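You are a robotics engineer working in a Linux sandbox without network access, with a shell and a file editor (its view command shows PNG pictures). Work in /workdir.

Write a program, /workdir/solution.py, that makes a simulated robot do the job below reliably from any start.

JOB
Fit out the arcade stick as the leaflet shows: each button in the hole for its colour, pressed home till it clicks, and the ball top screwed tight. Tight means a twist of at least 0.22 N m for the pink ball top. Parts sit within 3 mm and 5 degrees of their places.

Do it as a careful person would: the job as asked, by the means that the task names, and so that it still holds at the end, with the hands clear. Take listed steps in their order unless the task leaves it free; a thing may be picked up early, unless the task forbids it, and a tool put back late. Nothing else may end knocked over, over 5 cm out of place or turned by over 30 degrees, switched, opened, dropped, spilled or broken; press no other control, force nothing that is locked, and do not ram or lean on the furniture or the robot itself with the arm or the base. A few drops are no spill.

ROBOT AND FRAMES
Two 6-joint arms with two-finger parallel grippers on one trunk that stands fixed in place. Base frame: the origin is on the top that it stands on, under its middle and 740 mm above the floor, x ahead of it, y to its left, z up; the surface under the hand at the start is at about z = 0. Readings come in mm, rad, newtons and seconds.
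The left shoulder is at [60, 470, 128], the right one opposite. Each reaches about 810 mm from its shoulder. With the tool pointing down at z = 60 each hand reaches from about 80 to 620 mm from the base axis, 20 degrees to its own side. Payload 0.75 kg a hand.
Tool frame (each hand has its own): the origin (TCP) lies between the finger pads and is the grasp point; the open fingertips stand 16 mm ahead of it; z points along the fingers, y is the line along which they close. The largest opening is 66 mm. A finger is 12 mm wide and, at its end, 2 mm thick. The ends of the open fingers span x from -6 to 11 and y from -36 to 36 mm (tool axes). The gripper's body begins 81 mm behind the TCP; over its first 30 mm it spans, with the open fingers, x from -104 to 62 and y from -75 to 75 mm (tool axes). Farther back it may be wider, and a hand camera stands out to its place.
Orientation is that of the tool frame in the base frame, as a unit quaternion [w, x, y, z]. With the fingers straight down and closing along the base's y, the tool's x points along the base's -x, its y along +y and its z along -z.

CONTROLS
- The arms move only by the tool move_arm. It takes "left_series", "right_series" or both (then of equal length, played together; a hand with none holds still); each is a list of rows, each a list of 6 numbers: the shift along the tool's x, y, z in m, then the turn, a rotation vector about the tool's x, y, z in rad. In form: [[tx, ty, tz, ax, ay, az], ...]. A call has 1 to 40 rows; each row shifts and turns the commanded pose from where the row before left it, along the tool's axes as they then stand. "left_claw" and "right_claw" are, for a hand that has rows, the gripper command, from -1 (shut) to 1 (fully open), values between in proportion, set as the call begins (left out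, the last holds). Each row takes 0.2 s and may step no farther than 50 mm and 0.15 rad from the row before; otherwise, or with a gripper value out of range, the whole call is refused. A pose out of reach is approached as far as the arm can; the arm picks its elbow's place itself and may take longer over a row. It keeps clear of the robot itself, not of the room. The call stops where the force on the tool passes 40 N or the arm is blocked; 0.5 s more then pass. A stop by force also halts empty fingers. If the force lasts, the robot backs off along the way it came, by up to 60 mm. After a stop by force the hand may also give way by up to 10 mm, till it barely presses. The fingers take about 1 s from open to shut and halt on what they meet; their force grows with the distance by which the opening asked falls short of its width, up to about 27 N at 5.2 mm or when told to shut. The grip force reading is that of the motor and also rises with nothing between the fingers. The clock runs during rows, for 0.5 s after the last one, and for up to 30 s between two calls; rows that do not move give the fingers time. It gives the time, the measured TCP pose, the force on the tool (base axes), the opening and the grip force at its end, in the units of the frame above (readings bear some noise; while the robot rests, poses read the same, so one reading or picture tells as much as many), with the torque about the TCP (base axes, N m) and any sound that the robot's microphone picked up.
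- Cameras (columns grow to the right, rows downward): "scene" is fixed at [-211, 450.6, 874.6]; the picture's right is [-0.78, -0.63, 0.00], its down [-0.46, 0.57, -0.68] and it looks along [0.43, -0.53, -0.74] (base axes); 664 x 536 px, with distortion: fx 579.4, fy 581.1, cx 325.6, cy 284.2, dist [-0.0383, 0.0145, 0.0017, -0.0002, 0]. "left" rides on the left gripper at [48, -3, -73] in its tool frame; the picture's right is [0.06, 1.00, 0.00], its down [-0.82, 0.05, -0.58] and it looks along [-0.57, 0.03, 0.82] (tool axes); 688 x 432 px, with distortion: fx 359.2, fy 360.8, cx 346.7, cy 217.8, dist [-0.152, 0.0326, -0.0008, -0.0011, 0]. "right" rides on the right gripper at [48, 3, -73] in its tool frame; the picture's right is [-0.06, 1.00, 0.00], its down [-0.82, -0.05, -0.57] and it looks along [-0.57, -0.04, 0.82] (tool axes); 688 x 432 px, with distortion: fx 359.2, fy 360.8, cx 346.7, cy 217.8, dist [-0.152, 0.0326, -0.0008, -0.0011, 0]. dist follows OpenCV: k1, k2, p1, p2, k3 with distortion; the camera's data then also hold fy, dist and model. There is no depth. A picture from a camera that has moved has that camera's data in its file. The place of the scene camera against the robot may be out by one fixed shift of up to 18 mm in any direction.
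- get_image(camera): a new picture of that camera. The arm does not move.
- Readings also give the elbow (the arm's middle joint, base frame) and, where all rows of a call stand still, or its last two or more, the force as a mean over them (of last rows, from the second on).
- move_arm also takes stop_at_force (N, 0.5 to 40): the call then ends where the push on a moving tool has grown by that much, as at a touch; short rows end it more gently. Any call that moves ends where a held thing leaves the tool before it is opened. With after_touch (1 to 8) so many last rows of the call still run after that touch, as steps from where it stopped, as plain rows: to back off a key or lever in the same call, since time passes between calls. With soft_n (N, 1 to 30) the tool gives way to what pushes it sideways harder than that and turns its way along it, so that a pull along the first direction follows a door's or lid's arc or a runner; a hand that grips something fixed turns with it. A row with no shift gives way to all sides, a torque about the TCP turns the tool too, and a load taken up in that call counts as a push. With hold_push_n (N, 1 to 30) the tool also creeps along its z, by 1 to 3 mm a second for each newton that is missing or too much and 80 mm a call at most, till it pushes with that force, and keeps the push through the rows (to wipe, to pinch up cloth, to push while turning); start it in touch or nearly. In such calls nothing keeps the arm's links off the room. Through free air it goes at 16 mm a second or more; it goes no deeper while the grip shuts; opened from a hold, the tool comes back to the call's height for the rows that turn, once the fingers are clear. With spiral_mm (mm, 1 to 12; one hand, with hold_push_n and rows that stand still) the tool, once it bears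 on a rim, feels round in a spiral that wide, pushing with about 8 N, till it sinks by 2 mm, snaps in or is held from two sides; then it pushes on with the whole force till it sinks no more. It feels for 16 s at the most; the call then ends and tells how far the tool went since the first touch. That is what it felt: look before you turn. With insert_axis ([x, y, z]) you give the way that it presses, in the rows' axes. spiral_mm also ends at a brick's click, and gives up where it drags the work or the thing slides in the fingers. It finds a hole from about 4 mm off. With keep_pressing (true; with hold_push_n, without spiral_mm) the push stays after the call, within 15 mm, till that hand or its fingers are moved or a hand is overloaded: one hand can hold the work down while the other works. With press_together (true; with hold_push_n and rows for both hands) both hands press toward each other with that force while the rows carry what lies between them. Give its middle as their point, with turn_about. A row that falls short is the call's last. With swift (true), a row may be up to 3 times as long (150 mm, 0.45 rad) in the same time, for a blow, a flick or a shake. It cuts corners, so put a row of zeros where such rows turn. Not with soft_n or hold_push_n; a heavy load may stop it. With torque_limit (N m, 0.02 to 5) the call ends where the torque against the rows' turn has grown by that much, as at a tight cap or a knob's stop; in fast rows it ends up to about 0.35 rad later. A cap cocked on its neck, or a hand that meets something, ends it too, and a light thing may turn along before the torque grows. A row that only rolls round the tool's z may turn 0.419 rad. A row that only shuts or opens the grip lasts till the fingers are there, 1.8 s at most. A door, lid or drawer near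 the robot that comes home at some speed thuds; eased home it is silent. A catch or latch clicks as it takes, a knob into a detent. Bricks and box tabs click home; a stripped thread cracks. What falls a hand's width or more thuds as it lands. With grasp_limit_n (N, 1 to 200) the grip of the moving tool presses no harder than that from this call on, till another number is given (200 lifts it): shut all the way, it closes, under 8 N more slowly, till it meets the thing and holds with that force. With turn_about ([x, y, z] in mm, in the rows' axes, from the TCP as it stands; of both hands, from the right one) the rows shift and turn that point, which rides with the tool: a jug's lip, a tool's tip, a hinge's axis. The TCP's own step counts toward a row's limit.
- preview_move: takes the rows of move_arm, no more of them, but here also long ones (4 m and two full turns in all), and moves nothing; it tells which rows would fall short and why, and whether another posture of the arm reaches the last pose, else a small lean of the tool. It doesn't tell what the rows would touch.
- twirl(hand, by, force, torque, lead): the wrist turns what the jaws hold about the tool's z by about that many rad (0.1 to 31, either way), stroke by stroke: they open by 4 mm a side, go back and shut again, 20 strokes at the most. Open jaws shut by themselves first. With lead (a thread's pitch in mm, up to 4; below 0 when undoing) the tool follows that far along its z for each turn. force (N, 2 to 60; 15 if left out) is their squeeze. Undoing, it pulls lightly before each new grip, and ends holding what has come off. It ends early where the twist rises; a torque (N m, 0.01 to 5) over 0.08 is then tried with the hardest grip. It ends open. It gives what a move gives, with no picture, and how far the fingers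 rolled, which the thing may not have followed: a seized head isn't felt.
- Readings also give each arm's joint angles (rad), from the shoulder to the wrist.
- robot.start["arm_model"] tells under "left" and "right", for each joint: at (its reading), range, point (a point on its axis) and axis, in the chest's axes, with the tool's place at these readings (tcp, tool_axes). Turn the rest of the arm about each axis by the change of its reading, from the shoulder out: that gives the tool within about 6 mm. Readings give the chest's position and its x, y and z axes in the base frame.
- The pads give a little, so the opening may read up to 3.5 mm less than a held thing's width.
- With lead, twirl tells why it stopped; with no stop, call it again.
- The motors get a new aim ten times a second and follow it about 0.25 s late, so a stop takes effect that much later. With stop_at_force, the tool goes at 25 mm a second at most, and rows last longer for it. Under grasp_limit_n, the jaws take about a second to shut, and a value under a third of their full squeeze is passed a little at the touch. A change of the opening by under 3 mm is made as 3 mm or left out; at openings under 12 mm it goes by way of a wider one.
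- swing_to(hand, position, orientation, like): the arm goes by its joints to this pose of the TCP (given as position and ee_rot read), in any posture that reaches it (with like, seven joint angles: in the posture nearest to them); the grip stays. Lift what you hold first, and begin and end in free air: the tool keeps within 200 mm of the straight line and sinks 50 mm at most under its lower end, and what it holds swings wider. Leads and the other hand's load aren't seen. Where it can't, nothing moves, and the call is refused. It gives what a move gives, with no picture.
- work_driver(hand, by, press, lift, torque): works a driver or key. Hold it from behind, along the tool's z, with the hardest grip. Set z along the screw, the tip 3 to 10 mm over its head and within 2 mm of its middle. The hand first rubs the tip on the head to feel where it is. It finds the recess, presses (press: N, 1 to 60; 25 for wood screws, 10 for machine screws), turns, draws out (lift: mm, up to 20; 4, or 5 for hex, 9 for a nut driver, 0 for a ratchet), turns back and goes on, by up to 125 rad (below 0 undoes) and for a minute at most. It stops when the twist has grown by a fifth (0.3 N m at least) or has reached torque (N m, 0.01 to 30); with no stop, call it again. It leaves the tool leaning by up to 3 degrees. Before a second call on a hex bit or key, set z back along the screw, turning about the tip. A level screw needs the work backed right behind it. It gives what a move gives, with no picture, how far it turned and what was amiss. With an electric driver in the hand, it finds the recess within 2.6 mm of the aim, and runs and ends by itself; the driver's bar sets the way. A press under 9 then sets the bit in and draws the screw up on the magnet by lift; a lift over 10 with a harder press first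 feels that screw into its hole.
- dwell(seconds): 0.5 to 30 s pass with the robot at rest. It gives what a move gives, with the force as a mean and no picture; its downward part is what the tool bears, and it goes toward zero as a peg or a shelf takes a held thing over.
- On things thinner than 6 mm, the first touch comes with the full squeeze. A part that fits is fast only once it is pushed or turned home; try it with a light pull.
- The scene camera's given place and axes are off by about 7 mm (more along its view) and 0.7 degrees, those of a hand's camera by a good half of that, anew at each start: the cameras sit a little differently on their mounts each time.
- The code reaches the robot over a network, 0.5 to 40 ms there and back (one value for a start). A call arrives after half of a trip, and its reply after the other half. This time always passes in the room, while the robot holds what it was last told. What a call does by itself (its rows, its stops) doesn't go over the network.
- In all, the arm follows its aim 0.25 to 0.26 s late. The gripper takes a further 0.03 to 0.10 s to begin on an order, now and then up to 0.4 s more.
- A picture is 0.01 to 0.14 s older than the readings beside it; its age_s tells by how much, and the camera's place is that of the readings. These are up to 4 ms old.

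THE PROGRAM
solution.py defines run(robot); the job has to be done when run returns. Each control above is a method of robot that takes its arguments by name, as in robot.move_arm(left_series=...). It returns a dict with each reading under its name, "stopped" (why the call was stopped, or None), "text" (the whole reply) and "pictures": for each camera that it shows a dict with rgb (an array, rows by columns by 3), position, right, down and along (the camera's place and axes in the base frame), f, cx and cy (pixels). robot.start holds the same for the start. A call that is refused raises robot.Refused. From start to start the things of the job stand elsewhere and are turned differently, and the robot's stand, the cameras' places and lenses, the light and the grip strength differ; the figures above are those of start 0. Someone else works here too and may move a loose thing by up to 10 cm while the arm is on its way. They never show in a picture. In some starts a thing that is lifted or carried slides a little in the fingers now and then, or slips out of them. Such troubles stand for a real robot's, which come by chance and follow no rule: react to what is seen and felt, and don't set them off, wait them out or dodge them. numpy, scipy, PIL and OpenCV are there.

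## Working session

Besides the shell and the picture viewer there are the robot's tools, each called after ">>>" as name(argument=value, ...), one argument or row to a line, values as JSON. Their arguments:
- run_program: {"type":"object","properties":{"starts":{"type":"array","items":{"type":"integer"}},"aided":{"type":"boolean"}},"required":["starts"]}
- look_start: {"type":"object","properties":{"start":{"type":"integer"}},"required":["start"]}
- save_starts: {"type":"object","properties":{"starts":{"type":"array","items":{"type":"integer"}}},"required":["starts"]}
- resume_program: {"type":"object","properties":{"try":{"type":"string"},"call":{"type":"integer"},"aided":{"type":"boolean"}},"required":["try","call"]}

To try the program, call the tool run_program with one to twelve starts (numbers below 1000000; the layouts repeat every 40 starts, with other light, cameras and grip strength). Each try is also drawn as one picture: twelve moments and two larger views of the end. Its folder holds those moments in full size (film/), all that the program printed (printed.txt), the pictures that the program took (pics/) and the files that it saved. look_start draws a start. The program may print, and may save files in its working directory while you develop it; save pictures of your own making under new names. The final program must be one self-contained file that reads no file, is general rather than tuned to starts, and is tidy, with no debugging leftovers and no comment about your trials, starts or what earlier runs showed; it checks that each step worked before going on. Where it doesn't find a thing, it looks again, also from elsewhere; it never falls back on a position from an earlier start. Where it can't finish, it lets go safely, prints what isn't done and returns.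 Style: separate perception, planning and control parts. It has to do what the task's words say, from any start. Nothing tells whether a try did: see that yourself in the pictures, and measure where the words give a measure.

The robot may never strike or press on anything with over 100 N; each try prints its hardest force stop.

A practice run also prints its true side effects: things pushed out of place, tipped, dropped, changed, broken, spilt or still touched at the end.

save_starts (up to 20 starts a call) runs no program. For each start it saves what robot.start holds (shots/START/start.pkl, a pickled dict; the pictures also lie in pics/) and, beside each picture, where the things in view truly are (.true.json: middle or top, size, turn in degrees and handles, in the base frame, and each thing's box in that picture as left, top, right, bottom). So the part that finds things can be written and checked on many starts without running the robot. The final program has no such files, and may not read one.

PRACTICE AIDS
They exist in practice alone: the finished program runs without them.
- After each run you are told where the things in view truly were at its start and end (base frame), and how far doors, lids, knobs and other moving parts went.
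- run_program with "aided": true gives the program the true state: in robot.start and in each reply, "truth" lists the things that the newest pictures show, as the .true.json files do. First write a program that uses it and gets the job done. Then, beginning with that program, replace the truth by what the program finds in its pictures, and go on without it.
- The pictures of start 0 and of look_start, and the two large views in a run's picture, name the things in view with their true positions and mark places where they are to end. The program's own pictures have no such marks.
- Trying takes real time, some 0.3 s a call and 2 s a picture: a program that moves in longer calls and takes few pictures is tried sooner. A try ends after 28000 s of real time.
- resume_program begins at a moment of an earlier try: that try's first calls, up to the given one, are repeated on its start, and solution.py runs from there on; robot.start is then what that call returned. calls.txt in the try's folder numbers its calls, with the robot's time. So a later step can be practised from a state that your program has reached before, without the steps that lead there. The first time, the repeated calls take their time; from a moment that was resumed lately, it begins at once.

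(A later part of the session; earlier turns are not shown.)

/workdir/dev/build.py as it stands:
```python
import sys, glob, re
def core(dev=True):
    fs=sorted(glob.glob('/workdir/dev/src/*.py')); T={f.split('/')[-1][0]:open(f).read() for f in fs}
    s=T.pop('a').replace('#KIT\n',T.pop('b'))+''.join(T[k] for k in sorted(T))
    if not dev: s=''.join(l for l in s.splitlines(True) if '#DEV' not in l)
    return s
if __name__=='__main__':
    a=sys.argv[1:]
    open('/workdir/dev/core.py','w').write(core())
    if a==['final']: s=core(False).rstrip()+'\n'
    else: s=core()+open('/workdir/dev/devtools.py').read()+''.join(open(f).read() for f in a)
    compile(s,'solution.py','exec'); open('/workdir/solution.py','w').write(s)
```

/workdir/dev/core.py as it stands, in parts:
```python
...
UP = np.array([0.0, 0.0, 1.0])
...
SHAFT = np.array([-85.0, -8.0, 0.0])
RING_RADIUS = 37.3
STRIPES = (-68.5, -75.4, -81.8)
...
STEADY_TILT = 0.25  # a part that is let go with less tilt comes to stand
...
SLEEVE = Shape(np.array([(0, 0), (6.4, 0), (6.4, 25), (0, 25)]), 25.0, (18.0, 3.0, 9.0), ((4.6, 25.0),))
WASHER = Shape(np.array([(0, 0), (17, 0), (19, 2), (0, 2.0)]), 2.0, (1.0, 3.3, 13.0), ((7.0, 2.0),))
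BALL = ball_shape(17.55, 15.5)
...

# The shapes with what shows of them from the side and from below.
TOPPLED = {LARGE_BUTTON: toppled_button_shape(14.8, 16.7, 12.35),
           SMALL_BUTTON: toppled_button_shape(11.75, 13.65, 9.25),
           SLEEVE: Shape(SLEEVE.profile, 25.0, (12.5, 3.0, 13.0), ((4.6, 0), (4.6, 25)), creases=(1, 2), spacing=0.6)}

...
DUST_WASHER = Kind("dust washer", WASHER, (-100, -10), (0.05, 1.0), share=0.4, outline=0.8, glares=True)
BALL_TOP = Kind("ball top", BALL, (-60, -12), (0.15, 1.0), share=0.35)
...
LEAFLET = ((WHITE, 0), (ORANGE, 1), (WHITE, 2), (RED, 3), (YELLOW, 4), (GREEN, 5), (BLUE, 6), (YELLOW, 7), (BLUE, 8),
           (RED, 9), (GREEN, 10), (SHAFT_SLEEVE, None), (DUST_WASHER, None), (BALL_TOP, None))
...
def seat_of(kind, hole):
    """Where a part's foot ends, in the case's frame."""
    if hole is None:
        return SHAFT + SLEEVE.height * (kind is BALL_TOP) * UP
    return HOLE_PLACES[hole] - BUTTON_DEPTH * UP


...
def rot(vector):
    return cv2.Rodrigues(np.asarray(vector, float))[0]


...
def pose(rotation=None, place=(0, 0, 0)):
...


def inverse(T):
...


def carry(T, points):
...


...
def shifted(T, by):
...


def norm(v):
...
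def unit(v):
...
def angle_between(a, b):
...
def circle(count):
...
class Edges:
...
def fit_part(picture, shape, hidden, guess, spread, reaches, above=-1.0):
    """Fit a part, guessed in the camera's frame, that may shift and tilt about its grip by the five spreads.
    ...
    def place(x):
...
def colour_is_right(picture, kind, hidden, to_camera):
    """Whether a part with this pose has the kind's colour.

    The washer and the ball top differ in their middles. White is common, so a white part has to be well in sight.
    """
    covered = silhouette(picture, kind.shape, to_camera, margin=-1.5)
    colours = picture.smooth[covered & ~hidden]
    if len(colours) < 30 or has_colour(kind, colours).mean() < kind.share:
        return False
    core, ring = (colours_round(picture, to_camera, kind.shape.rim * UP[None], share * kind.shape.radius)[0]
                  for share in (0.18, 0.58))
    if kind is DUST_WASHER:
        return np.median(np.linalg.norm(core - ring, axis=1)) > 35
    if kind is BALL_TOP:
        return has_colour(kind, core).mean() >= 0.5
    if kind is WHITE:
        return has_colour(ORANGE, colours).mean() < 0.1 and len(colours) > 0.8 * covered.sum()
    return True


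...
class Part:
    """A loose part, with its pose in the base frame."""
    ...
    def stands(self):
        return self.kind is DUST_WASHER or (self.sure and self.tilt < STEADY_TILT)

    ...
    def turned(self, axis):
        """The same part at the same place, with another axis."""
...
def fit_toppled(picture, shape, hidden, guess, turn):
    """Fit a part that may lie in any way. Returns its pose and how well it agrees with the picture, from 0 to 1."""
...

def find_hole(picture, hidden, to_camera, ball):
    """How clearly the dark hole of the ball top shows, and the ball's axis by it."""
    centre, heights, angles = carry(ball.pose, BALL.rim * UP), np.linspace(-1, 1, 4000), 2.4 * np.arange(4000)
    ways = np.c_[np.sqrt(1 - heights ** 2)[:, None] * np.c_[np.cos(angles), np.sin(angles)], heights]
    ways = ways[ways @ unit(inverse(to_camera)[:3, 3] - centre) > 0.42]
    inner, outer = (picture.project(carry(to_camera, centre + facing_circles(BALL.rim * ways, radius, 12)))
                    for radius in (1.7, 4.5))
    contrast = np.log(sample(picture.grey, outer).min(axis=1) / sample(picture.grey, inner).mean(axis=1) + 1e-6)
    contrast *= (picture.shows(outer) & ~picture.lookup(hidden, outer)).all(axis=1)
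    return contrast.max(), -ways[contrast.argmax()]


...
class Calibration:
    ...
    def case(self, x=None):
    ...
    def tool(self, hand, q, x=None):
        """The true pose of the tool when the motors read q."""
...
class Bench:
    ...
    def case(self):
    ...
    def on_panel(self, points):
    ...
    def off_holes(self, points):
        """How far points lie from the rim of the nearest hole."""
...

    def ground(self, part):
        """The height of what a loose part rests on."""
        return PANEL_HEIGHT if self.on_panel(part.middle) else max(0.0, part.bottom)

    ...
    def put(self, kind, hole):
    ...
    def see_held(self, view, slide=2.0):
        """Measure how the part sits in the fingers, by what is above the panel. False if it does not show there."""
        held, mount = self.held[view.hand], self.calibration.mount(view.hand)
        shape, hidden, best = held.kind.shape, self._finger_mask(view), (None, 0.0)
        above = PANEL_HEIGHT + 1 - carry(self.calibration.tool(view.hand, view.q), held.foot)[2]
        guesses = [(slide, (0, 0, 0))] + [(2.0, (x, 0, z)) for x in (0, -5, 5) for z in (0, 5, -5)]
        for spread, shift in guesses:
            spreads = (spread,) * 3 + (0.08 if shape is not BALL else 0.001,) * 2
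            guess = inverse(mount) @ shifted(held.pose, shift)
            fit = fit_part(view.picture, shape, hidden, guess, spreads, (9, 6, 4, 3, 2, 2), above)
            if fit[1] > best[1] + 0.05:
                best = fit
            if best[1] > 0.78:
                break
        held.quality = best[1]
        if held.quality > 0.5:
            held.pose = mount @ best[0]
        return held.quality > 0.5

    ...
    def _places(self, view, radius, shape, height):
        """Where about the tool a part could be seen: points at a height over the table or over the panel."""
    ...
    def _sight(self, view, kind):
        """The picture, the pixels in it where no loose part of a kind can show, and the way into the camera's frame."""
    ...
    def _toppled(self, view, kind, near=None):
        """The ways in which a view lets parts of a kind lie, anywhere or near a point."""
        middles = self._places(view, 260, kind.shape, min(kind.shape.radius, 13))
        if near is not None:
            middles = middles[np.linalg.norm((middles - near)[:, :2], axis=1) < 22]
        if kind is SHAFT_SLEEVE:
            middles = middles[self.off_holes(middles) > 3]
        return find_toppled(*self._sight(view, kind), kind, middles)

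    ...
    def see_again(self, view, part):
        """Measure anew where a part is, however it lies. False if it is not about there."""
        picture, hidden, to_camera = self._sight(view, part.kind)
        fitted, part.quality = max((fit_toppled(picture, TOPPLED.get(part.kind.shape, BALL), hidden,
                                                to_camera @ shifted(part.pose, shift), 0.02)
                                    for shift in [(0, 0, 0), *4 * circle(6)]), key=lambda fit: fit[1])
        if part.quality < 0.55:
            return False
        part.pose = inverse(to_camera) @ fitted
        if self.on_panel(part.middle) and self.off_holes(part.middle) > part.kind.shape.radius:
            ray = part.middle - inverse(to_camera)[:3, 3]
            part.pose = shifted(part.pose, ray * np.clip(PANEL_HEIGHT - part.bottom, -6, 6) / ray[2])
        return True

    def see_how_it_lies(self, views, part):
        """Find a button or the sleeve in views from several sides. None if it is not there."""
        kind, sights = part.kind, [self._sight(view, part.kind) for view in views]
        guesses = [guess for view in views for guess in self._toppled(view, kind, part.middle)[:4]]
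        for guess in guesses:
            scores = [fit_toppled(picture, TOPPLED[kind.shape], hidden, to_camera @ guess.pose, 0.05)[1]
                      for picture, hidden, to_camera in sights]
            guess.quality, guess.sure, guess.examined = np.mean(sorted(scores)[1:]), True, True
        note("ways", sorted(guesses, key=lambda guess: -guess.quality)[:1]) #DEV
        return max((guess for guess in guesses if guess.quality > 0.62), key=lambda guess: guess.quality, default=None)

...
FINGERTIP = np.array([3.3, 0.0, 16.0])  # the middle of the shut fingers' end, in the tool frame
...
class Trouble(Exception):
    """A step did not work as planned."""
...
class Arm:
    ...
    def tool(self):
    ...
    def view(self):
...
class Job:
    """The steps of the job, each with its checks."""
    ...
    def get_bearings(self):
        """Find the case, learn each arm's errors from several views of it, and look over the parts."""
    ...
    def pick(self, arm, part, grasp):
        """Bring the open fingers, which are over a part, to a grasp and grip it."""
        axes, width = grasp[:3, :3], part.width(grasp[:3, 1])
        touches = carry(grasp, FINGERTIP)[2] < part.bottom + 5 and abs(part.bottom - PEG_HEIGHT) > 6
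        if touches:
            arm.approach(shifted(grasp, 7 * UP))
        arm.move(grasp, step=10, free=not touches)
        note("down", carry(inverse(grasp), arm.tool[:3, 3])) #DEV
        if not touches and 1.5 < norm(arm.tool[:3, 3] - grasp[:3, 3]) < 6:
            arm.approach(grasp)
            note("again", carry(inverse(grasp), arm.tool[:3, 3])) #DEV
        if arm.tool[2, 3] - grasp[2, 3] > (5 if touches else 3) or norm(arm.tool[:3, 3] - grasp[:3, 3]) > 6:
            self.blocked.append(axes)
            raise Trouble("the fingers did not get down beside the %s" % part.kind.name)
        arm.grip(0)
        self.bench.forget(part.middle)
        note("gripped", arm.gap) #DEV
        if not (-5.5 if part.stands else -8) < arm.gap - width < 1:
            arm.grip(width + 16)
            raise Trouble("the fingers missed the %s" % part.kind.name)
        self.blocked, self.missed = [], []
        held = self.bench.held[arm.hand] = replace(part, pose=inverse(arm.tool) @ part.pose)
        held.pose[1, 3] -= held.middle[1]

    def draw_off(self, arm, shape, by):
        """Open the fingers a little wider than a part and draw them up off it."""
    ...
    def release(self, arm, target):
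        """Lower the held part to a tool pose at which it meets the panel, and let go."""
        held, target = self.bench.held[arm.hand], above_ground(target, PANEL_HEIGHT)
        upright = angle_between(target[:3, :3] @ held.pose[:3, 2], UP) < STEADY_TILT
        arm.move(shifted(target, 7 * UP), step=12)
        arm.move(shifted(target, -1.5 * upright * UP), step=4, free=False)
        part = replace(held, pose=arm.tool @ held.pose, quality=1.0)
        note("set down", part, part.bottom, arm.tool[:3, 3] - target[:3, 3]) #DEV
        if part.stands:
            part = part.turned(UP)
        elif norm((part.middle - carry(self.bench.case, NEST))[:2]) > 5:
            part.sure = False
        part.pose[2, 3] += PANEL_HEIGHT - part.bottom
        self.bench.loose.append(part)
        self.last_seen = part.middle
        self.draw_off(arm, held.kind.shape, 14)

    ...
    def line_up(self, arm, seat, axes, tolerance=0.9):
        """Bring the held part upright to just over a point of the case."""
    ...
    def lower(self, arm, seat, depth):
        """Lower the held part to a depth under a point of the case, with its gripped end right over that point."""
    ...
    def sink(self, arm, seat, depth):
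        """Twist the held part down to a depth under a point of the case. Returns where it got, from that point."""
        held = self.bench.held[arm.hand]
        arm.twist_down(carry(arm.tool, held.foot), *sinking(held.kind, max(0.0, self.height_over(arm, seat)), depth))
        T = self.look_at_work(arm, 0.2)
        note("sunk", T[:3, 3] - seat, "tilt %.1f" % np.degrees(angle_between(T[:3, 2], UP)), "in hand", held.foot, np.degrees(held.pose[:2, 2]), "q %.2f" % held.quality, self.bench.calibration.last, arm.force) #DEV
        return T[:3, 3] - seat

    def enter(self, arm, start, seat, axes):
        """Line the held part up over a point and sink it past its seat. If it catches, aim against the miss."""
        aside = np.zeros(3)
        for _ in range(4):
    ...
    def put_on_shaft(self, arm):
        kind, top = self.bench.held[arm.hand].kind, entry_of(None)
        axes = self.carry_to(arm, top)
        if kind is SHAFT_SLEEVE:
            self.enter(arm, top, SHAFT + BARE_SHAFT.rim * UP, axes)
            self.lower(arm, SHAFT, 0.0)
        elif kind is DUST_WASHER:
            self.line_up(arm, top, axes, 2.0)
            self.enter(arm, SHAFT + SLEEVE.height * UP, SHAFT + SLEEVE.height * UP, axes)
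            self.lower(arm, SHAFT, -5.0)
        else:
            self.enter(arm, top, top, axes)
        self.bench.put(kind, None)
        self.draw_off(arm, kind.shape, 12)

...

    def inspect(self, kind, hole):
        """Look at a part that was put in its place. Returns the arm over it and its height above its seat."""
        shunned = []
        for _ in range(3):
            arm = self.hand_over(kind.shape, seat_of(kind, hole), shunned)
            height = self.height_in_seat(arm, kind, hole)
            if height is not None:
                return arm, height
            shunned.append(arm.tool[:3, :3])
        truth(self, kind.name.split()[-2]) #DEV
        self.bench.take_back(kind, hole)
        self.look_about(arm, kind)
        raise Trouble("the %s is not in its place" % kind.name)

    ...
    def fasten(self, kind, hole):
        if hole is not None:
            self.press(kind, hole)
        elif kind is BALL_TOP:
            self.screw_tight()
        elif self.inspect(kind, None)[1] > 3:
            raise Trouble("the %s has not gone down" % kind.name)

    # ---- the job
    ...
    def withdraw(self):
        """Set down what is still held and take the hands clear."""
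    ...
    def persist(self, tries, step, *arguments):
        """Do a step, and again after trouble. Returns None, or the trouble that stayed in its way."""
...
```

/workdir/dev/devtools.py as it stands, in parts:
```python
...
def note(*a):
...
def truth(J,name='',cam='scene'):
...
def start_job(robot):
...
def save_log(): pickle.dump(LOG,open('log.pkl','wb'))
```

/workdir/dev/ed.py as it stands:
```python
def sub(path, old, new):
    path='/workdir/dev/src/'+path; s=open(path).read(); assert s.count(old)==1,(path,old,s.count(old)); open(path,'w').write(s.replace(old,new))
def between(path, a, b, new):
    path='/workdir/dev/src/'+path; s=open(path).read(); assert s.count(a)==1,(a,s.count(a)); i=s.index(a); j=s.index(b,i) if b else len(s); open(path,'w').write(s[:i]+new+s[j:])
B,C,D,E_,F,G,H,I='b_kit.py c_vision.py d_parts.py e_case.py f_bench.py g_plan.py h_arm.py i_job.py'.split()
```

```bash
cd /workdir/dev && grep -c SLIPPED ../runs/0{29,31,33,40,41}_*/printed.txt | grep -v ":0"; python3 - <<'E'
from ed import *
sub(B,'''(12.5, 3.0, 13.0), ((4.6, 0), (4.6, 25)), creases=(1, 2), spacing=0.6)}''','''(12.5, 3.0, 13.0), ((4.6, 0), (4.6, 25)), creases=(1, 2), spacing=0.6),
           WASHER: WASHER}''')
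sub(D,'''        return self.kind is DUST_WASHER or (self.sure and self.tilt < STEADY_TILT)''','''        return self.sure and self.tilt < STEADY_TILT''')
sub(D,'''def find_hole(picture''','''def find_caught_washer(picture, hidden, to_camera, sleeve_top):
    """The likeliest ways in which the washer may hang askew on the sleeve's top."""
    found = []
    for turn in np.vstack([tilt * circle(8) for tilt in (0.25, 0.6)]):
        fitted, quality = fit_toppled(picture, WASHER, hidden, to_camera @ pose(rot(turn), sleeve_top - 3 * UP), 0.15)
        if quality > 0.55 and colour_is_right(picture, DUST_WASHER, hidden, fitted):
            found.append(Part(DUST_WASHER, inverse(to_camera) @ fitted, quality, False))
    return sorted(found, key=lambda part: -part.quality)


def find_hole(picture''')
sub(B,'''RING_RADIUS = 37.3''','''RING_RADIUS = 37.3''')
sub(B,'''
# The shapes with what shows of them''','''SLEEVE_TOP = SHAFT + SLEEVE.height * UP

# The shapes with what shows of them''')
sub(B,'''        return SHAFT + SLEEVE.height * (kind is BALL_TOP) * UP''','''        return SLEEVE_TOP if kind is BALL_TOP else SHAFT''')
sub(F,'''        guesses = [(slide, (0, 0, 0))] + [(2.0, (x, 0, z)) for x in (0, -5, 5) for z in (0, 5, -5)]
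        for spread, shift in guesses:
            spreads = (spread,) * 3 + (0.08 if shape is not BALL else 0.001,) * 2
            guess = inverse(mount) @ shifted(held.pose, shift)
            fit = fit_part(view.picture, shape, hidden, guess, spreads, (9, 6, 4, 3, 2, 2), above)
''','''        guesses = [(slide, held.pose)] + [(2.0, shifted(held.pose, (x, 0, z))) for x in (0, -5, 5) for z in (0, 5, -5)]
        if shape is WASHER:
            guesses += [(2.0, held.turned(rot([0, tip, 0]) @ held.pose[:3, 2]).pose) for tip in (0.3, -0.3, 0.6, -0.6)]
        for spread, guess in guesses:
            spreads = (spread,) * 3 + (0.08 if shape is not BALL else 0.001,) * 2
            fit = fit_part(view.picture, shape, hidden, inverse(mount) @ guess, spreads, (9, 6, 4, 3, 2, 2), above)
''')
sub(F,'''        middles = self._places(view, 260, kind.shape, min(kind.shape.radius, 13))
''','''        if kind is DUST_WASHER:
            return find_caught_washer(*self._sight(view, kind), carry(self.case, SLEEVE_TOP))
        middles = self._places(view, 260, kind.shape, min(kind.shape.radius, 13))
''')
sub(F,'''        if self.on_panel(part.middle) and self.off_holes(part.middle) > part.kind.shape.radius:
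''','''        if self.lies_on_panel(part):
''')
sub(F,'''    def ground(self, part):''','''    def lies_on_panel(self, part):
        """Whether a loose part is on the bare panel, neither over a hole nor on the shaft."""
        return (self.on_panel(part.middle) and self.off_holes(part.middle) > part.kind.shape.radius
                and norm((part.middle - carry(self.case, SHAFT))[:2]) > 10)

    def ground(self, part):''')
sub(F,'''"""Find a button or the sleeve in views''','''"""Find a part other than the ball top in views''')
sub(I,'''carry(grasp, FINGERTIP)[2] < part.bottom + 5 and''','''carry(grasp, FINGERTIP)[2] < self.bench.ground(part) + 5 and''')
sub(I,'''        if part.stands:
            part = part.turned(UP)
''','''        if part.stands or part.kind is DUST_WASHER:
            part = replace(part.turned(UP), sure=True)
''')
sub(I,'''self.bench.calibration.last, arm.force) #DEV
        return T[:3, 3] - seat
''','''self.bench.calibration.last, arm.force) #DEV
        tip = angle_between(T[:3, 2], UP) * (held.kind is DUST_WASHER)  # one side of its hole stays up if it catches
        if tip > STEADY_TILT:
            raise Trouble("the dust washer has tipped in the fingers")
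        return T[:3, 3] - seat + tip * SLEEVE.radius * UP
''')
sub(I,'''self.enter(arm, SHAFT + SLEEVE.height * UP, SHAFT + SLEEVE.height * UP, axes)''','''self.enter(arm, SLEEVE_TOP, SLEEVE_TOP, axes)''')
sub(I,'''        """Look at a part that was put in its place. Returns the arm over it and its height above its seat."""''','''        """Look at a part that was put in its place. Returns the arm over it and its height above its seat."""''')
E
cat e16.py | head -50; ls ../shots | tr '\n' ' '
```

```text
../runs/033_start160/printed.txt:1
def run(robot):
    """topple some parts one at a time and have each stood up"""
    J=start_job(robot); rng=np.random.default_rng(int(robot.start['right_position'][0]*10))
    try:
        J.get_bearings()
        order=[[BALL_TOP,RED,SHAFT_SLEEVE,WHITE],[SHAFT_SLEEVE,GREEN,ORANGE,BALL_TOP]][rng.integers(2)]
        for i,kind in enumerate(order):
            try:
                p=J.bench.parts_of(kind)[0]; hand=J.planner.nearest_hand(p.foot); arm=J.arms[hand]
                p,axes=J.hover_over(arm,p,0.0); J.pick(arm,p,grasp_pose(kind.shape,p.foot,axes))
                goal=J.bench.case[:3,3]+np.r_[rng.normal(0,40,2),0]; s=rng.uniform(0.0,1.2)
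                at=p.foot+s*(goal-p.foot); at[2]=J.planner.cruising_height()+25
                J.travel(arm,J.planner.within_reach(hand,pose(pointing_down(arm.chain.outward(at)+rng.uniform(-.5,.5),0.75),at),0.93))
                arm.grip(60); J.bench.held[hand]=None
                note('=== DROPPED',kind.name); truth(J,kind.name.split()[-2])
                J.look_about(arm,kind)
            except (Trouble,ValueError,IndexError) as e: note('trouble',e); continue
            def step():
                J.empty_hands(None)
                for _ in range(6):
                    parts=[p for p in J.bench.parts_of(kind) if not p.stands] or J.find(kind)
                    f=[p for p in parts if not p.stands]
                    if f: J.stand_up(f[0]); truth(J,kind.name.split()[-2]); continue
                    p=min(parts,key=lambda p:norm(p.foot-J.last_seen)); a=J.arms[J.planner.nearest_hand(p.foot)]
                    p,_=J.hover_over(a,p,0.0)
                    if kind is BALL_TOP and not once: once.append(1); p.sure=False; continue
                    return
                raise Trouble('no end')
            once=[]
            note('=== RESULT',kind.name,J.persist(5,step)); truth(J,kind.name.split()[-2]); J.missed=[]; J.blocked=[]
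    except Exception: traceback.print_exc(file=sys.stdout)
    finally: save_log(); print(' '*2100+'.')
0 1 10 11 12 13 14 140 141 142 143 144 145 146 147 148 149 15 150 151 152 153 154 155 156 157 158 159 16 17 18 19 2 20 21 22 23 24 25 26 27 28 29 3 30 31 32 33 34 35 36 37 38 39 4 5 6 7 8 9 
```

```bash
cd /workdir/dev && python3 - <<'E'
from ed import *
sub(I,'''    def inspect(self, kind, hole):''','''    def inspect(self, kind, hole, highest=np.inf):''')
sub(I,'''            if height is not None:
                return arm, height''','''            if height is not None and height < highest:
                return arm, height''')
sub(I,'''        elif self.inspect(kind, None)[1] > 3:
            raise Trouble("the %s has not gone down" % kind.name)
''','''        else:
            self.inspect(kind, None, 3.0)
''')
E
grep -l -i "resum\|get_image" e*.py; cat e12.py | head -40; sed -n 1,75p src/e_case.py | grep -n "def \|class " ; grep -n "def meet_camera" -A22 src/e_case.py
```

```text
e14.py
e6.py
def run(robot):
    global BALL_STRETCH
    J=start_job(robot)
    try:
        J.get_bearings()
        foot=carry(J.bench.case,seat_of(BALL_TOP,None)); hand=J.planner.nearest_hand(foot); ch=J.arms[hand].chain
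        BALL_STRETCH=ch.stretch(grasp_pose(BALL,foot,pointing_down(ch.outward(foot),np.radians(6))))
        for step in LEAFLET[11:]: print(J.persist(4,J.fit,*step))
        J.withdraw(); truth(J,'ball')
    except Exception: traceback.print_exc(file=sys.stdout)
    finally: save_log(); print(' '*2100+'.')
4:def panel_likeness(picture):
12:def search_case(picture, camera, hidden, centre, radius=200.0, cell=2.5):
36:def case_marks(open_holes):
46:def case_edges(picture, seated, hidden, to_camera, reach):
68:class Calibration:
146:    def meet_camera(self, hand, picture, gap):
147-        """Learn a camera's place on the tool and its tint from its first picture."""
148-        guess = self.x.copy()
149-        guess[self.block[hand][6:9]] = rough_mount_shift(picture, hand, gap)
150-        self.tint[hand] = finger_tint(picture, gap, inverse(self.mount(hand, guess)))
151-        self.see_fingers(hand, picture, gap, guess)
152-
153-    def see_fingers(self, hand, picture, gap, guess=None):
154-        """Learn the camera's place on the tool from the outline of the open fingers."""
155-        return self._fit(picture, lambda x: inverse(self.mount(hand, x)),
156-                         lambda T, reach: finger_edges(picture, gap, T, reach), guess, (6, 4, 3, 2), 40, 0.55)
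157-
158-    def see_case(self, hand, q, picture, seated, hidden, reaches, guess=None):
159-        """Learn from the holes and white lines of the panel. False if they are not where expected."""
160-        return self._fit(picture, lambda x: inverse(self.camera(hand, q, x)) @ self.case(x),
161-                         lambda T, reach: case_edges(picture, seated, hidden, T, reach), guess, reaches, 26, 0.6)
162-
163-    def find_case(self, hand, q, picture, seated, hidden):
164-        """Search the picture for the case. It counts as moved only where the arm's errors cannot explain its place."""
165-        camera = self.camera(hand, q)
166-        aim = camera[:3, 3] + camera[:3, 2] * (camera[2, 3] - PANEL_HEIGHT) * 0.8
167-        score, place = search_case(picture, camera, hidden, aim)
168-        self.score = score #DEV
```

```bash
cd /workdir && cat > dev/e18.py <<'E'
_enter=Job.enter
def run(robot):
    """sleeve and washer only; the washer is first let go off centre, then sunk off centre"""
    J=start_job(robot); rng=np.random.default_rng(int(robot.start['right_position'][0]*10)); modes=['release','catch']
    def enter(J,arm,start,seat,axes):
        held=J.bench.held[arm.hand]
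        if held.kind is DUST_WASHER and modes:
            mode=modes.pop(0); x=J.bench.case[:3,:3].T@arm.tool[:3,0]; x[2]=0
            off=rot(UP*(rng.uniform(-.4,.4) if mode=='catch' else rng.uniform(-1.6,1.6)))@unit(x)*rng.choice([-1,1])*rng.uniform(2.0,3.2)
            note('===',mode,off); J.line_up(arm,start+off,axes)
            if mode=='release':
                J.lower(arm,seat+off,1.5); J.bench.put(held.kind,None); J.draw_off(arm,WASHER,12); truth(J,'washer'); raise Trouble('test')
            J.lower(arm,seat+off,rng.uniform(2,8)); J.sink(arm,seat,1.0); J.lower(arm,start,-5)
        return _enter(J,arm,start,seat,axes)
    Job.enter=enter
    try:
        J.get_bearings()
        for step in LEAFLET[11:13]: note('=== RESULT',J.persist(12,J.fit,*step))
        J.withdraw(); truth(J,'washer')
    except Exception: traceback.print_exc(file=sys.stdout)
    finally: save_log(); print(' '*2100+'.')
E
python3 dev/build.py dev/e18.py
```

```text
(no output)
```

>>> run_program(
  starts=[205,196,198,204,187,177],
  aided=true,
)

```text
start 205: the program ran to its end; ended at 260 s after 142 calls; force stops 0; side effects: none; picture: runs/043_start205/film.png
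truly, at the start (base frame, mm): arcade stick case middle [278.0, -72.0, 44.0], turned -89.0 degrees; shaft sleeve middle [351.0, 175.0, 17.0], turned -85.0 degrees; dust washer middle [344.0, 250.0, 17.0], turned -85.0 degrees; red arcade button middle [355.0, -408.0, 18.0], turned 76.0 degrees; yellow arcade button middle [225.0, -280.0, 18.0], turned -90.0 degrees; green arcade button middle [375.0, -355.0, 18.0], turned -90.0 degrees; blue arcade button middle [225.0, -430.0, 18.0], turned -90.0 degrees; yellow arcade button middle [300.0, -430.0, 18.0], turned -90.0 degrees; blue arcade button middle [375.0, -280.0, 18.0], turned -90.0 degrees; red arcade button middle [225.0, -355.0, 18.0], turned -90.0 degrees; green arcade button middle [300.0, -280.0, 18.0], turned -90.0 degrees; small white button middle [245.0, 241.0, 18.0], turned -85.0 degrees; small orange button middle [251.0, 167.0, 18.0], turned -85.0 degrees; small white button middle [239.0, 316.0, 18.0], turned -85.0 degrees; pink ball top middle [338.0, 324.0, 20.0], turned -85.0 degrees; white button tray middle [315.0, -360.0, 6.0], turned -90.0 degrees
truly, at the end (base frame, mm): arcade stick case middle [278.0, -72.0, 44.0], turned -89.0 degrees; shaft sleeve middle [269.0, 13.0, 67.0], turned -103.0 degrees; dust washer middle [269.0, 12.0, 55.0], turned -89.0 degrees; red arcade button middle [355.0, -408.0, 18.0], turned 76.0 degrees; yellow arcade button middle [225.0, -280.0, 18.0], turned -90.0 degrees; green arcade button middle [375.0, -355.0, 18.0], turned -90.0 degrees; blue arcade button middle [225.0, -430.0, 18.0], turned -90.0 degrees; yellow arcade button middle [300.0, -430.0, 18.0], turned -90.0 degrees; blue arcade button middle [375.0, -280.0, 18.0], turned -90.0 degrees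; red arcade button middle [225.0, -355.0, 18.0], turned -90.0 degrees; green arcade button middle [300.0, -280.0, 18.0], turned -90.0 degrees; small white button middle [242.0, 245.0, 18.0], turned -85.0 degrees; small orange button middle [248.0, 170.0, 18.0], turned -85.0 degrees; small white button middle [236.0, 319.0, 18.0], turned -85.0 degrees; pink ball top middle [335.0, 328.0, 20.0], turned -85.0 degrees; white button tray middle [315.0, -360.0, 6.0], turned -90.0 degrees
3.73  0.   15.77] [-0.94  0.4 ] q 0.94 (265, 273)
[133 247s] sunk [ 0.99 -0.34 -5.7 ] tilt 0.5 in hand [ 3.46  0.05 16.54] [-0.52  0.2 ] q 0.85 (280, 291) [-2.1  4.9  0.5]
[137 251s] fitted dust washer q 0.90 colour 0.75 (array([ 0.86, -0.01, -0.43]), np.float64(0.1))
[137 251s] === RESULT None
   truth dust washer [269.0, 12.0, 55.0] in case [-81.92  -8.02   1.  ] [54.0, 56.0] tilt 0 yaw -89.0
                                                                                                                                                                                                                                                                                                                                                                                                                                                                                                                                                                                                                                                                                                                                                                                                                                                                                                                                                                                                                                                                                                                                                                                                                                                                                                                                                                                                                                                                                                                                                                          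                                                                                                                                                                                                                                                                                                                                                                                                                                                                                                                                                                                                          .

start 196: the program ran to its end; ended at 283 s after 152 calls; force stops 0; side effects: none; picture: runs/043_start196/film.png
truly, at the start (base frame, mm): arcade stick case middle [288.0, -124.0, 44.0], turned -16.0 degrees; shaft sleeve middle [334.0, 121.0, 17.0], turned -83.0 degrees; dust washer middle [326.0, 195.0, 17.0], turned -83.0 degrees; red arcade button middle [310.0, -387.0, 18.0], turned -32.0 degrees; yellow arcade button middle [225.0, -330.0, 18.0], turned -90.0 degrees; green arcade button middle [375.0, -405.0, 18.0], turned -90.0 degrees; blue arcade button middle [225.0, -480.0, 18.0], turned -90.0 degrees; yellow arcade button middle [300.0, -480.0, 18.0], turned -90.0 degrees; blue arcade button middle [375.0, -330.0, 18.0], turned -90.0 degrees; red arcade button middle [225.0, -405.0, 18.0], turned -90.0 degrees; green arcade button middle [300.0, -330.0, 18.0], turned -90.0 degrees; small white button middle [226.0, 184.0, 18.0], turned -83.0 degrees; small orange button middle [235.0, 109.0, 18.0], turned -83.0 degrees; small white button middle [217.0, 258.0, 18.0], turned -83.0 degrees; pink ball top middle [317.0, 270.0, 20.0], turned -83.0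 degrees; purple t-shirt middle [592.0, 388.0, 44.0], its own corners (two of the hem, then the upper outer ends) [[498.0, 380.0, 3.0], [602.0, 406.0, 2.0], [511.0, 259.0, 12.0], [523.0, 447.0, 1.0]], the middle of its top edge [702.0, 356.0, 5.0], 12% lying open
truly, at the end (base frame, mm): arcade stick case middle [206.0, -75.0, 44.0], turned -17.0 degrees; shaft sleeve middle [123.0, -57.0, 67.0], turned -121.0 degrees; dust washer middle [123.0, -57.0, 55.0], turned -166.0 degrees; red arcade button middle [310.0, -387.0, 18.0], turned -32.0 degrees; yellow arcade button middle [225.0, -330.0, 18.0], turned -90.0 degrees; green arcade button middle [375.0, -405.0, 18.0], turned -90.0 degrees; blue arcade button middle [225.0, -480.0, 18.0], turned -90.0 degrees; yellow arcade button middle [300.0, -480.0, 18.0], turned -90.0 degrees; blue arcade button middle [375.0, -330.0, 18.0], turned -90.0 degrees; red arcade button middle [225.0, -405.0, 18.0], turned -90.0 degrees; green arcade button middle [300.0, -330.0, 18.0], turned -90.0 degrees; small white button middle [223.0, 186.0, 18.0], turned -83.0 degrees; small orange button middle [232.0, 112.0, 18.0], turned -83.0 degrees; small white button middle [215.0, 261.0, 18.0], turned -83.0 degrees; pink ball top middle [314.0, 272.0, 20.0], turned -83.0 degrees; white button tray middle [315.0, -410.0, 6.0], turned -90.0 degrees
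49 -0.09 15.71] [-1.14  0.78] q 0.96 (141, 141)
[144 272s] sunk [ 0.57  1.02 -5.64] tilt 0.2 in hand [ 4.36 -0.06 16.17] [-0.45  0.96] q 0.88 (149, 151) [-0.6 -6.5 -0.5]
[148 276s] fitted dust washer q 0.85 colour 0.88 (array([ 0.29,  0.95, -0.49]), np.float64(0.0))
[148 276s] === RESULT None
   truth dust washer [123.0, -57.0, 55.0] in case [-86.8   -5.32   1.  ] [54.0, 56.0] tilt 0 yaw -166.0
                                                                                                                                                                                                                                                                                                                                                                                                                                                                                                                                                                                                                                                                                                                                                                                                                                                                                                                                                                                                                                                                                                                                                                                                                                                                                                                                                                                                                                                                                                                                                                                                                                                                                                                                                                                                                                                                                                                                                                                                                                                                                  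                                                                                                  .

start 198: the program ran to its end; ended at 250 s after 129 calls; force stops 0; side effects: none; picture: runs/043_start198/film.png
truly, at the start (base frame, mm): arcade stick case middle [233.0, -74.0, 44.0], turned 160.0 degrees; shaft sleeve middle [303.0, 144.0, 17.0], turned -94.0 degrees; dust washer middle [308.0, 218.0, 17.0], turned -94.0 degrees; red arcade button middle [300.0, -355.0, 18.0], turned -90.0 degrees; yellow arcade button middle [225.0, -280.0, 18.0], turned -90.0 degrees; green arcade button middle [375.0, -355.0, 18.0], turned -90.0 degrees; blue arcade button middle [225.0, -430.0, 18.0], turned -90.0 degrees; yellow arcade button middle [300.0, -430.0, 18.0], turned -90.0 degrees; blue arcade button middle [375.0, -280.0, 18.0], turned -90.0 degrees; red arcade button middle [225.0, -355.0, 18.0], turned -90.0 degrees; green arcade button middle [300.0, -280.0, 18.0], turned -90.0 degrees; small white button middle [208.0, 225.0, 18.0], turned -94.0 degrees; small orange button middle [203.0, 150.0, 18.0], turned -94.0 degrees; small white button middle [213.0, 299.0, 18.0], turned -94.0 degrees; pink ball top middle [313.0, 293.0, 20.0], turned -94.0 degrees; white button tray middle [315.0, -360.0, 6.0], turned -90.0 degrees
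truly, at the end (base frame, mm): arcade stick case middle [233.0, -74.0, 44.0], turned 160.0 degrees; shaft sleeve middle [316.0, -95.0, 67.0], turned -154.0 degrees; dust washer middle [316.0, -95.0, 55.0], turned 169.0 degrees; red arcade button middle [300.0, -355.0, 18.0], turned -90.0 degrees; yellow arcade button middle [225.0, -280.0, 18.0], turned -90.0 degrees; green arcade button middle [375.0, -355.0, 18.0], turned -90.0 degrees; blue arcade button middle [225.0, -430.0, 18.0], turned -90.0 degrees; yellow arcade button middle [300.0, -430.0, 18.0], turned -90.0 degrees; blue arcade button middle [375.0, -280.0, 18.0], turned -90.0 degrees; red arcade button middle [225.0, -355.0, 18.0], turned -90.0 degrees; green arcade button middle [300.0, -280.0, 18.0], turned -90.0 degrees; small white button middle [206.0, 228.0, 18.0], turned -94.0 degrees; small orange button middle [201.0, 153.0, 18.0], turned -94.0 degrees; small white button middle [211.0, 303.0, 18.0], turned -94.0 degrees; pink ball top middle [311.0, 296.0, 20.0], turned -94.0 degrees; white button tray middle [315.0, -360.0, 6.0], turned -90.0 degrees
.15  0.   16.01] [-2.26  0.36] q 0.97 (148, 149)
[121 240s] sunk [ 0.15  1.16 -6.58] tilt 0.6 in hand [ 5.17  0.01 16.06] [-2.36  0.27] q 0.86 (150, 152) [ 0.3 -0.5  0.8]
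[125 244s] fitted dust washer q 0.86 colour 0.75 (array([ 0.08, -0.3 , -0.41]), np.float64(0.0))
[125 244s] === RESULT None
   truth dust washer [316.0, -95.0, 55.0] in case [-90.62 -10.14   1.  ] [54.0, 56.0] tilt 0 yaw 169.0
                                                                                                                                                                                                                                                                                                                                                                                                                                                                                                                                                                                                                                                                                                                                                                                                                                                                                                                                                                                                                                                                                                                                                                                                                                                                                                                                                                                                                                                                                                                                                                                                                                                                                                                                                                                                                                                                                                                                                                                                                                                                                                                                                                                    .

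start 204: the program ran to its end; ended at 281 s after 142 calls; force stops 0; side effects: none; picture: runs/043_start204/film.png
truly, at the start (base frame, mm): arcade stick case middle [309.0, -57.0, 44.0], turned 85.0 degrees; shaft sleeve middle [340.0, 181.0, 17.0], turned -91.0 degrees; dust washer middle [341.0, 256.0, 17.0], turned -91.0 degrees; red arcade button middle [316.0, -369.0, 18.0], turned 135.0 degrees; yellow arcade button middle [225.0, -280.0, 18.0], turned -90.0 degrees; green arcade button middle [375.0, -355.0, 18.0], turned -90.0 degrees; blue arcade button middle [225.0, -430.0, 18.0], turned -90.0 degrees; yellow arcade button middle [300.0, -430.0, 18.0], turned -90.0 degrees; blue arcade button middle [375.0, -280.0, 18.0], turned -90.0 degrees; red arcade button middle [225.0, -355.0, 18.0], turned -90.0 degrees; green arcade button middle [300.0, -280.0, 18.0], turned -90.0 degrees; small white button middle [241.0, 258.0, 18.0], turned -91.0 degrees; small orange button middle [240.0, 183.0, 18.0], turned -91.0 degrees; small white button middle [243.0, 333.0, 18.0], turned -91.0 degrees; pink ball top middle [343.0, 331.0, 20.0], turned -91.0 degrees; white button tray middle [315.0, -360.0, 6.0], turned -90.0 degrees
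truly, at the end (base frame, mm): arcade stick case middle [309.0, -57.0, 44.0], turned 85.0 degrees; shaft sleeve middle [309.0, -142.0, 67.0], turned -150.0 degrees; dust washer middle [310.0, -142.0, 55.0], turned -105.0 degrees; red arcade button middle [316.0, -369.0, 18.0], turned 135.0 degrees; yellow arcade button middle [225.0, -280.0, 18.0], turned -90.0 degrees; green arcade button middle [375.0, -355.0, 18.0], turned -90.0 degrees; blue arcade button middle [225.0, -430.0, 18.0], turned -90.0 degrees; yellow arcade button middle [300.0, -430.0, 18.0], turned -90.0 degrees; blue arcade button middle [375.0, -280.0, 18.0], turned -90.0 degrees; red arcade button middle [225.0, -355.0, 18.0], turned -90.0 degrees; green arcade button middle [300.0, -280.0, 18.0], turned -90.0 degrees; small white button middle [239.0, 260.0, 18.0], turned -91.0 degrees; small orange button middle [237.0, 186.0, 18.0], turned -91.0 degrees; small white button middle [241.0, 335.0, 18.0], turned -92.0 degrees; pink ball top middle [341.0, 333.0, 20.0], turned -92.0 degrees; white button tray middle [315.0, -360.0, 6.0], turned -90.0 degrees
4.45 -0.13 15.87] [-3.89  1.84] q 0.99 (207, 207)
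[134 269s] sunk [-1.09 -0.57 -5.81] tilt 0.6 in hand [ 4.45 -0.11 16.09] [-3.63  1.94] q 0.84 (211, 212) [-4.9 -5.4 -0.3]
[138 274s] fitted dust washer q 0.83 colour 0.75 (array([ 0.6, -1. , -0.7]), np.float64(0.1))
[138 274s] === RESULT None
   truth dust washer [310.0, -142.0, 55.0] in case [-88.7   -7.44   1.  ] [54.0, 56.0] tilt 0 yaw -105.0
                                                                                                                                                                                                                                                                                                                                                                                                                                                                                                                                                                                                                                                                                                                                                                                                                                                                                                                                                                                                                                                                                                                                                                                                                                                                                                                                                                                                                                                                                                                                                                                                                                                                                                                                                                                                                                                                                                                                                                                                                                                                                                                                    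                                                .

start 187: the program ran to its end; ended at 125 s after 62 calls; force stops 0; side effects: none; picture: runs/043_start187/film.png
truly, at the start (base frame, mm): arcade stick case middle [253.0, -97.0, 44.0], turned -2.0 degrees; shaft sleeve middle [296.0, 109.0, 17.0], turned -97.0 degrees; dust washer middle [305.0, 183.0, 17.0], turned -97.0 degrees; red arcade button middle [295.0, -422.0, 18.0], turned 59.0 degrees; yellow arcade button middle [225.0, -330.0, 18.0], turned -90.0 degrees; green arcade button middle [375.0, -405.0, 18.0], turned -90.0 degrees; blue arcade button middle [225.0, -480.0, 18.0], turned -90.0 degrees; yellow arcade button middle [300.0, -480.0, 18.0], turned -90.0 degrees; blue arcade button middle [375.0, -330.0, 18.0], turned -90.0 degrees; red arcade button middle [225.0, -405.0, 18.0], turned -90.0 degrees; green arcade button middle [300.0, -330.0, 18.0], turned -90.0 degrees; small white button middle [206.0, 196.0, 18.0], turned -97.0 degrees; small orange button middle [196.0, 122.0, 18.0], turned -97.0 degrees; small white button middle [216.0, 271.0, 18.0], turned -97.0 degrees; purple t-shirt middle [592.0, 388.0, 44.0], its own corners (two of the hem, then the upper outer ends) [[498.0, 380.0, 3.0], [602.0, 406.0, 2.0], [511.0, 259.0, 12.0], [523.0, 447.0, 1.0]], the middle of its top edge [702.0, 356.0, 5.0], 12% lying open; white button tray middle [315.0, -410.0, 6.0], turned -90.0 degrees
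truly, at the end (base frame, mm): arcade stick case middle [253.0, -97.0, 44.0], turned -2.0 degrees; shaft sleeve middle [167.0, -102.0, 67.0], turned -116.0 degrees; dust washer middle [168.0, -102.0, 55.0], turned -151.0 degrees; red arcade button middle [295.0, -422.0, 18.0], turned 59.0 degrees; yellow arcade button middle [225.0, -330.0, 18.0], turned -90.0 degrees; green arcade button middle [375.0, -405.0, 18.0], turned -90.0 degrees; blue arcade button middle [225.0, -480.0, 18.0], turned -90.0 degrees; yellow arcade button middle [300.0, -480.0, 18.0], turned -90.0 degrees; blue arcade button middle [375.0, -330.0, 18.0], turned -90.0 degrees; red arcade button middle [225.0, -405.0, 18.0], turned -90.0 degrees; green arcade button middle [300.0, -330.0, 18.0], turned -90.0 degrees; white button tray middle [315.0, -410.0, 6.0], turned -90.0 degrees; teal lever tray middle [264.0, 192.0, 11.0], turned -98.0 degrees; purple t-shirt middle [592.0, 388.0, 44.0], its own corners (two of the hem, then the upper outer ends) [[498.0, 380.0, 3.0], [602.0, 406.0, 2.0], [511.0, 259.0, 12.0], [523.0, 447.0, 1.0]], the middle of its top edge [702.0, 356.0, 5.0], 12% lying open; arcade stick leaflet middle [570.0, -110.0, 133.0], turned -90.0 degrees
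[ 5.83  0.05 12.26] [-11.2  -0.1] q 0.80 (220, 221)
   truth dust washer [168.0, -102.0, 55.0] in case [-82.98  -5.82   1.  ] [54.0, 56.0] tilt 0 yaw -151.0
Trouble: test
[58 117s] fitted dust washer q 0.87 colour 0.88 (array([ 0.55, -0.2 , -0.82]), np.float64(0.0))
[58 117s] === RESULT None
   truth dust washer [168.0, -102.0, 55.0] in case [-83.09  -5.74   1.  ] [54.0, 56.0] tilt 0 yaw -151.0
                                                                                                                                                                                                                                                                                                                                                                                                                                                                                                                                                                                                                                                                                                                                                                                                                                                                                                                                                                                                                                                                                                                                                                                                                                                                                                                                                                                                                                                                                                                                                                                                                                                                                                                                                                                                                                                                                                                                                                                                                                                                                  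                                                                                                  .

start 177: the program ran to its end; ended at 235 s after 122 calls; force stops 0; side effects: none; picture: runs/043_start177/film.png
truly, at the start (base frame, mm): arcade stick case middle [259.0, -149.0, 44.0], turned -89.0 degrees; shaft sleeve middle [325.0, 78.0, 17.0], turned -94.0 degrees; dust washer middle [330.0, 153.0, 17.0], turned -94.0 degrees; red arcade button middle [300.0, -455.0, 18.0], turned -90.0 degrees; yellow arcade button middle [225.0, -380.0, 18.0], turned -90.0 degrees; green arcade button middle [375.0, -455.0, 18.0], turned -90.0 degrees; blue arcade button middle [225.0, -530.0, 18.0], turned -90.0 degrees; yellow arcade button middle [300.0, -530.0, 18.0], turned -90.0 degrees; blue arcade button middle [375.0, -380.0, 18.0], turned -90.0 degrees; red arcade button middle [225.0, -455.0, 18.0], turned -90.0 degrees; green arcade button middle [300.0, -380.0, 18.0], turned -90.0 degrees; small white button middle [230.0, 160.0, 18.0], turned -94.0 degrees; small orange button middle [225.0, 86.0, 18.0], turned -94.0 degrees; small white button middle [236.0, 235.0, 18.0], turned -94.0 degrees; pink ball top middle [336.0, 228.0, 20.0], turned -94.0 degrees; white button tray middle [315.0, -460.0, 6.0], turned -90.0 degrees
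truly, at the end (base frame, mm): arcade stick case middle [259.0, -149.0, 44.0], turned -89.0 degrees; shaft sleeve middle [249.0, -64.0, 67.0], turned -103.0 degrees; dust washer middle [250.0, -64.0, 55.0], turned -92.0 degrees; red arcade button middle [300.0, -455.0, 18.0], turned -90.0 degrees; yellow arcade button middle [225.0, -380.0, 18.0], turned -90.0 degrees; green arcade button middle [375.0, -455.0, 18.0], turned -90.0 degrees; blue arcade button middle [225.0, -530.0, 18.0], turned -90.0 degrees; yellow arcade button middle [300.0, -530.0, 18.0], turned -90.0 degrees; blue arcade button middle [375.0, -380.0, 18.0], turned -90.0 degrees; red arcade button middle [225.0, -455.0, 18.0], turned -90.0 degrees; green arcade button middle [300.0, -380.0, 18.0], turned -90.0 degrees; small white button middle [229.0, 163.0, 18.0], turned -94.0 degrees; small orange button middle [223.0, 88.0, 18.0], turned -94.0 degrees; small white button middle [234.0, 238.0, 18.0], turned -94.0 degrees; pink ball top middle [334.0, 230.0, 20.0], turned -94.0 degrees; white button tray middle [315.0, -460.0, 6.0], turned -90.0 degrees
 [ 4.1  -0.06 15.85] [-4.96 -0.09] q 0.99 (64, 69)
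[114 224s] sunk [ 0.05  0.55 -5.63] tilt 4.8 in hand [ 3.78 -0.3  15.6 ] [-1.57  3.56] q 0.77 (67, 76) [ 2.6  6.7 -0.9]
[118 228s] fitted dust washer q 0.87 colour 0.75 (array([-0.17,  0.65, -0.45]), np.float64(0.0))
[118 228s] === RESULT None
   truth dust washer [250.0, -64.0, 55.0] in case [-87.52  -3.24   1.  ] [54.0, 56.0] tilt 0 yaw -92.0
                                                                                                                                                                                                                                                                                                                                                                                                                                                                                                                                                                                                                                                                                                                                                                                                                                                                                                                                                                                                                                                                                                                                                                                                                                                                                                                                                                                                                                                                                                                                                                                                                                                                                                                                                                                                                                                                                                                                                                                                                                                                                                                                     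                                               .
```

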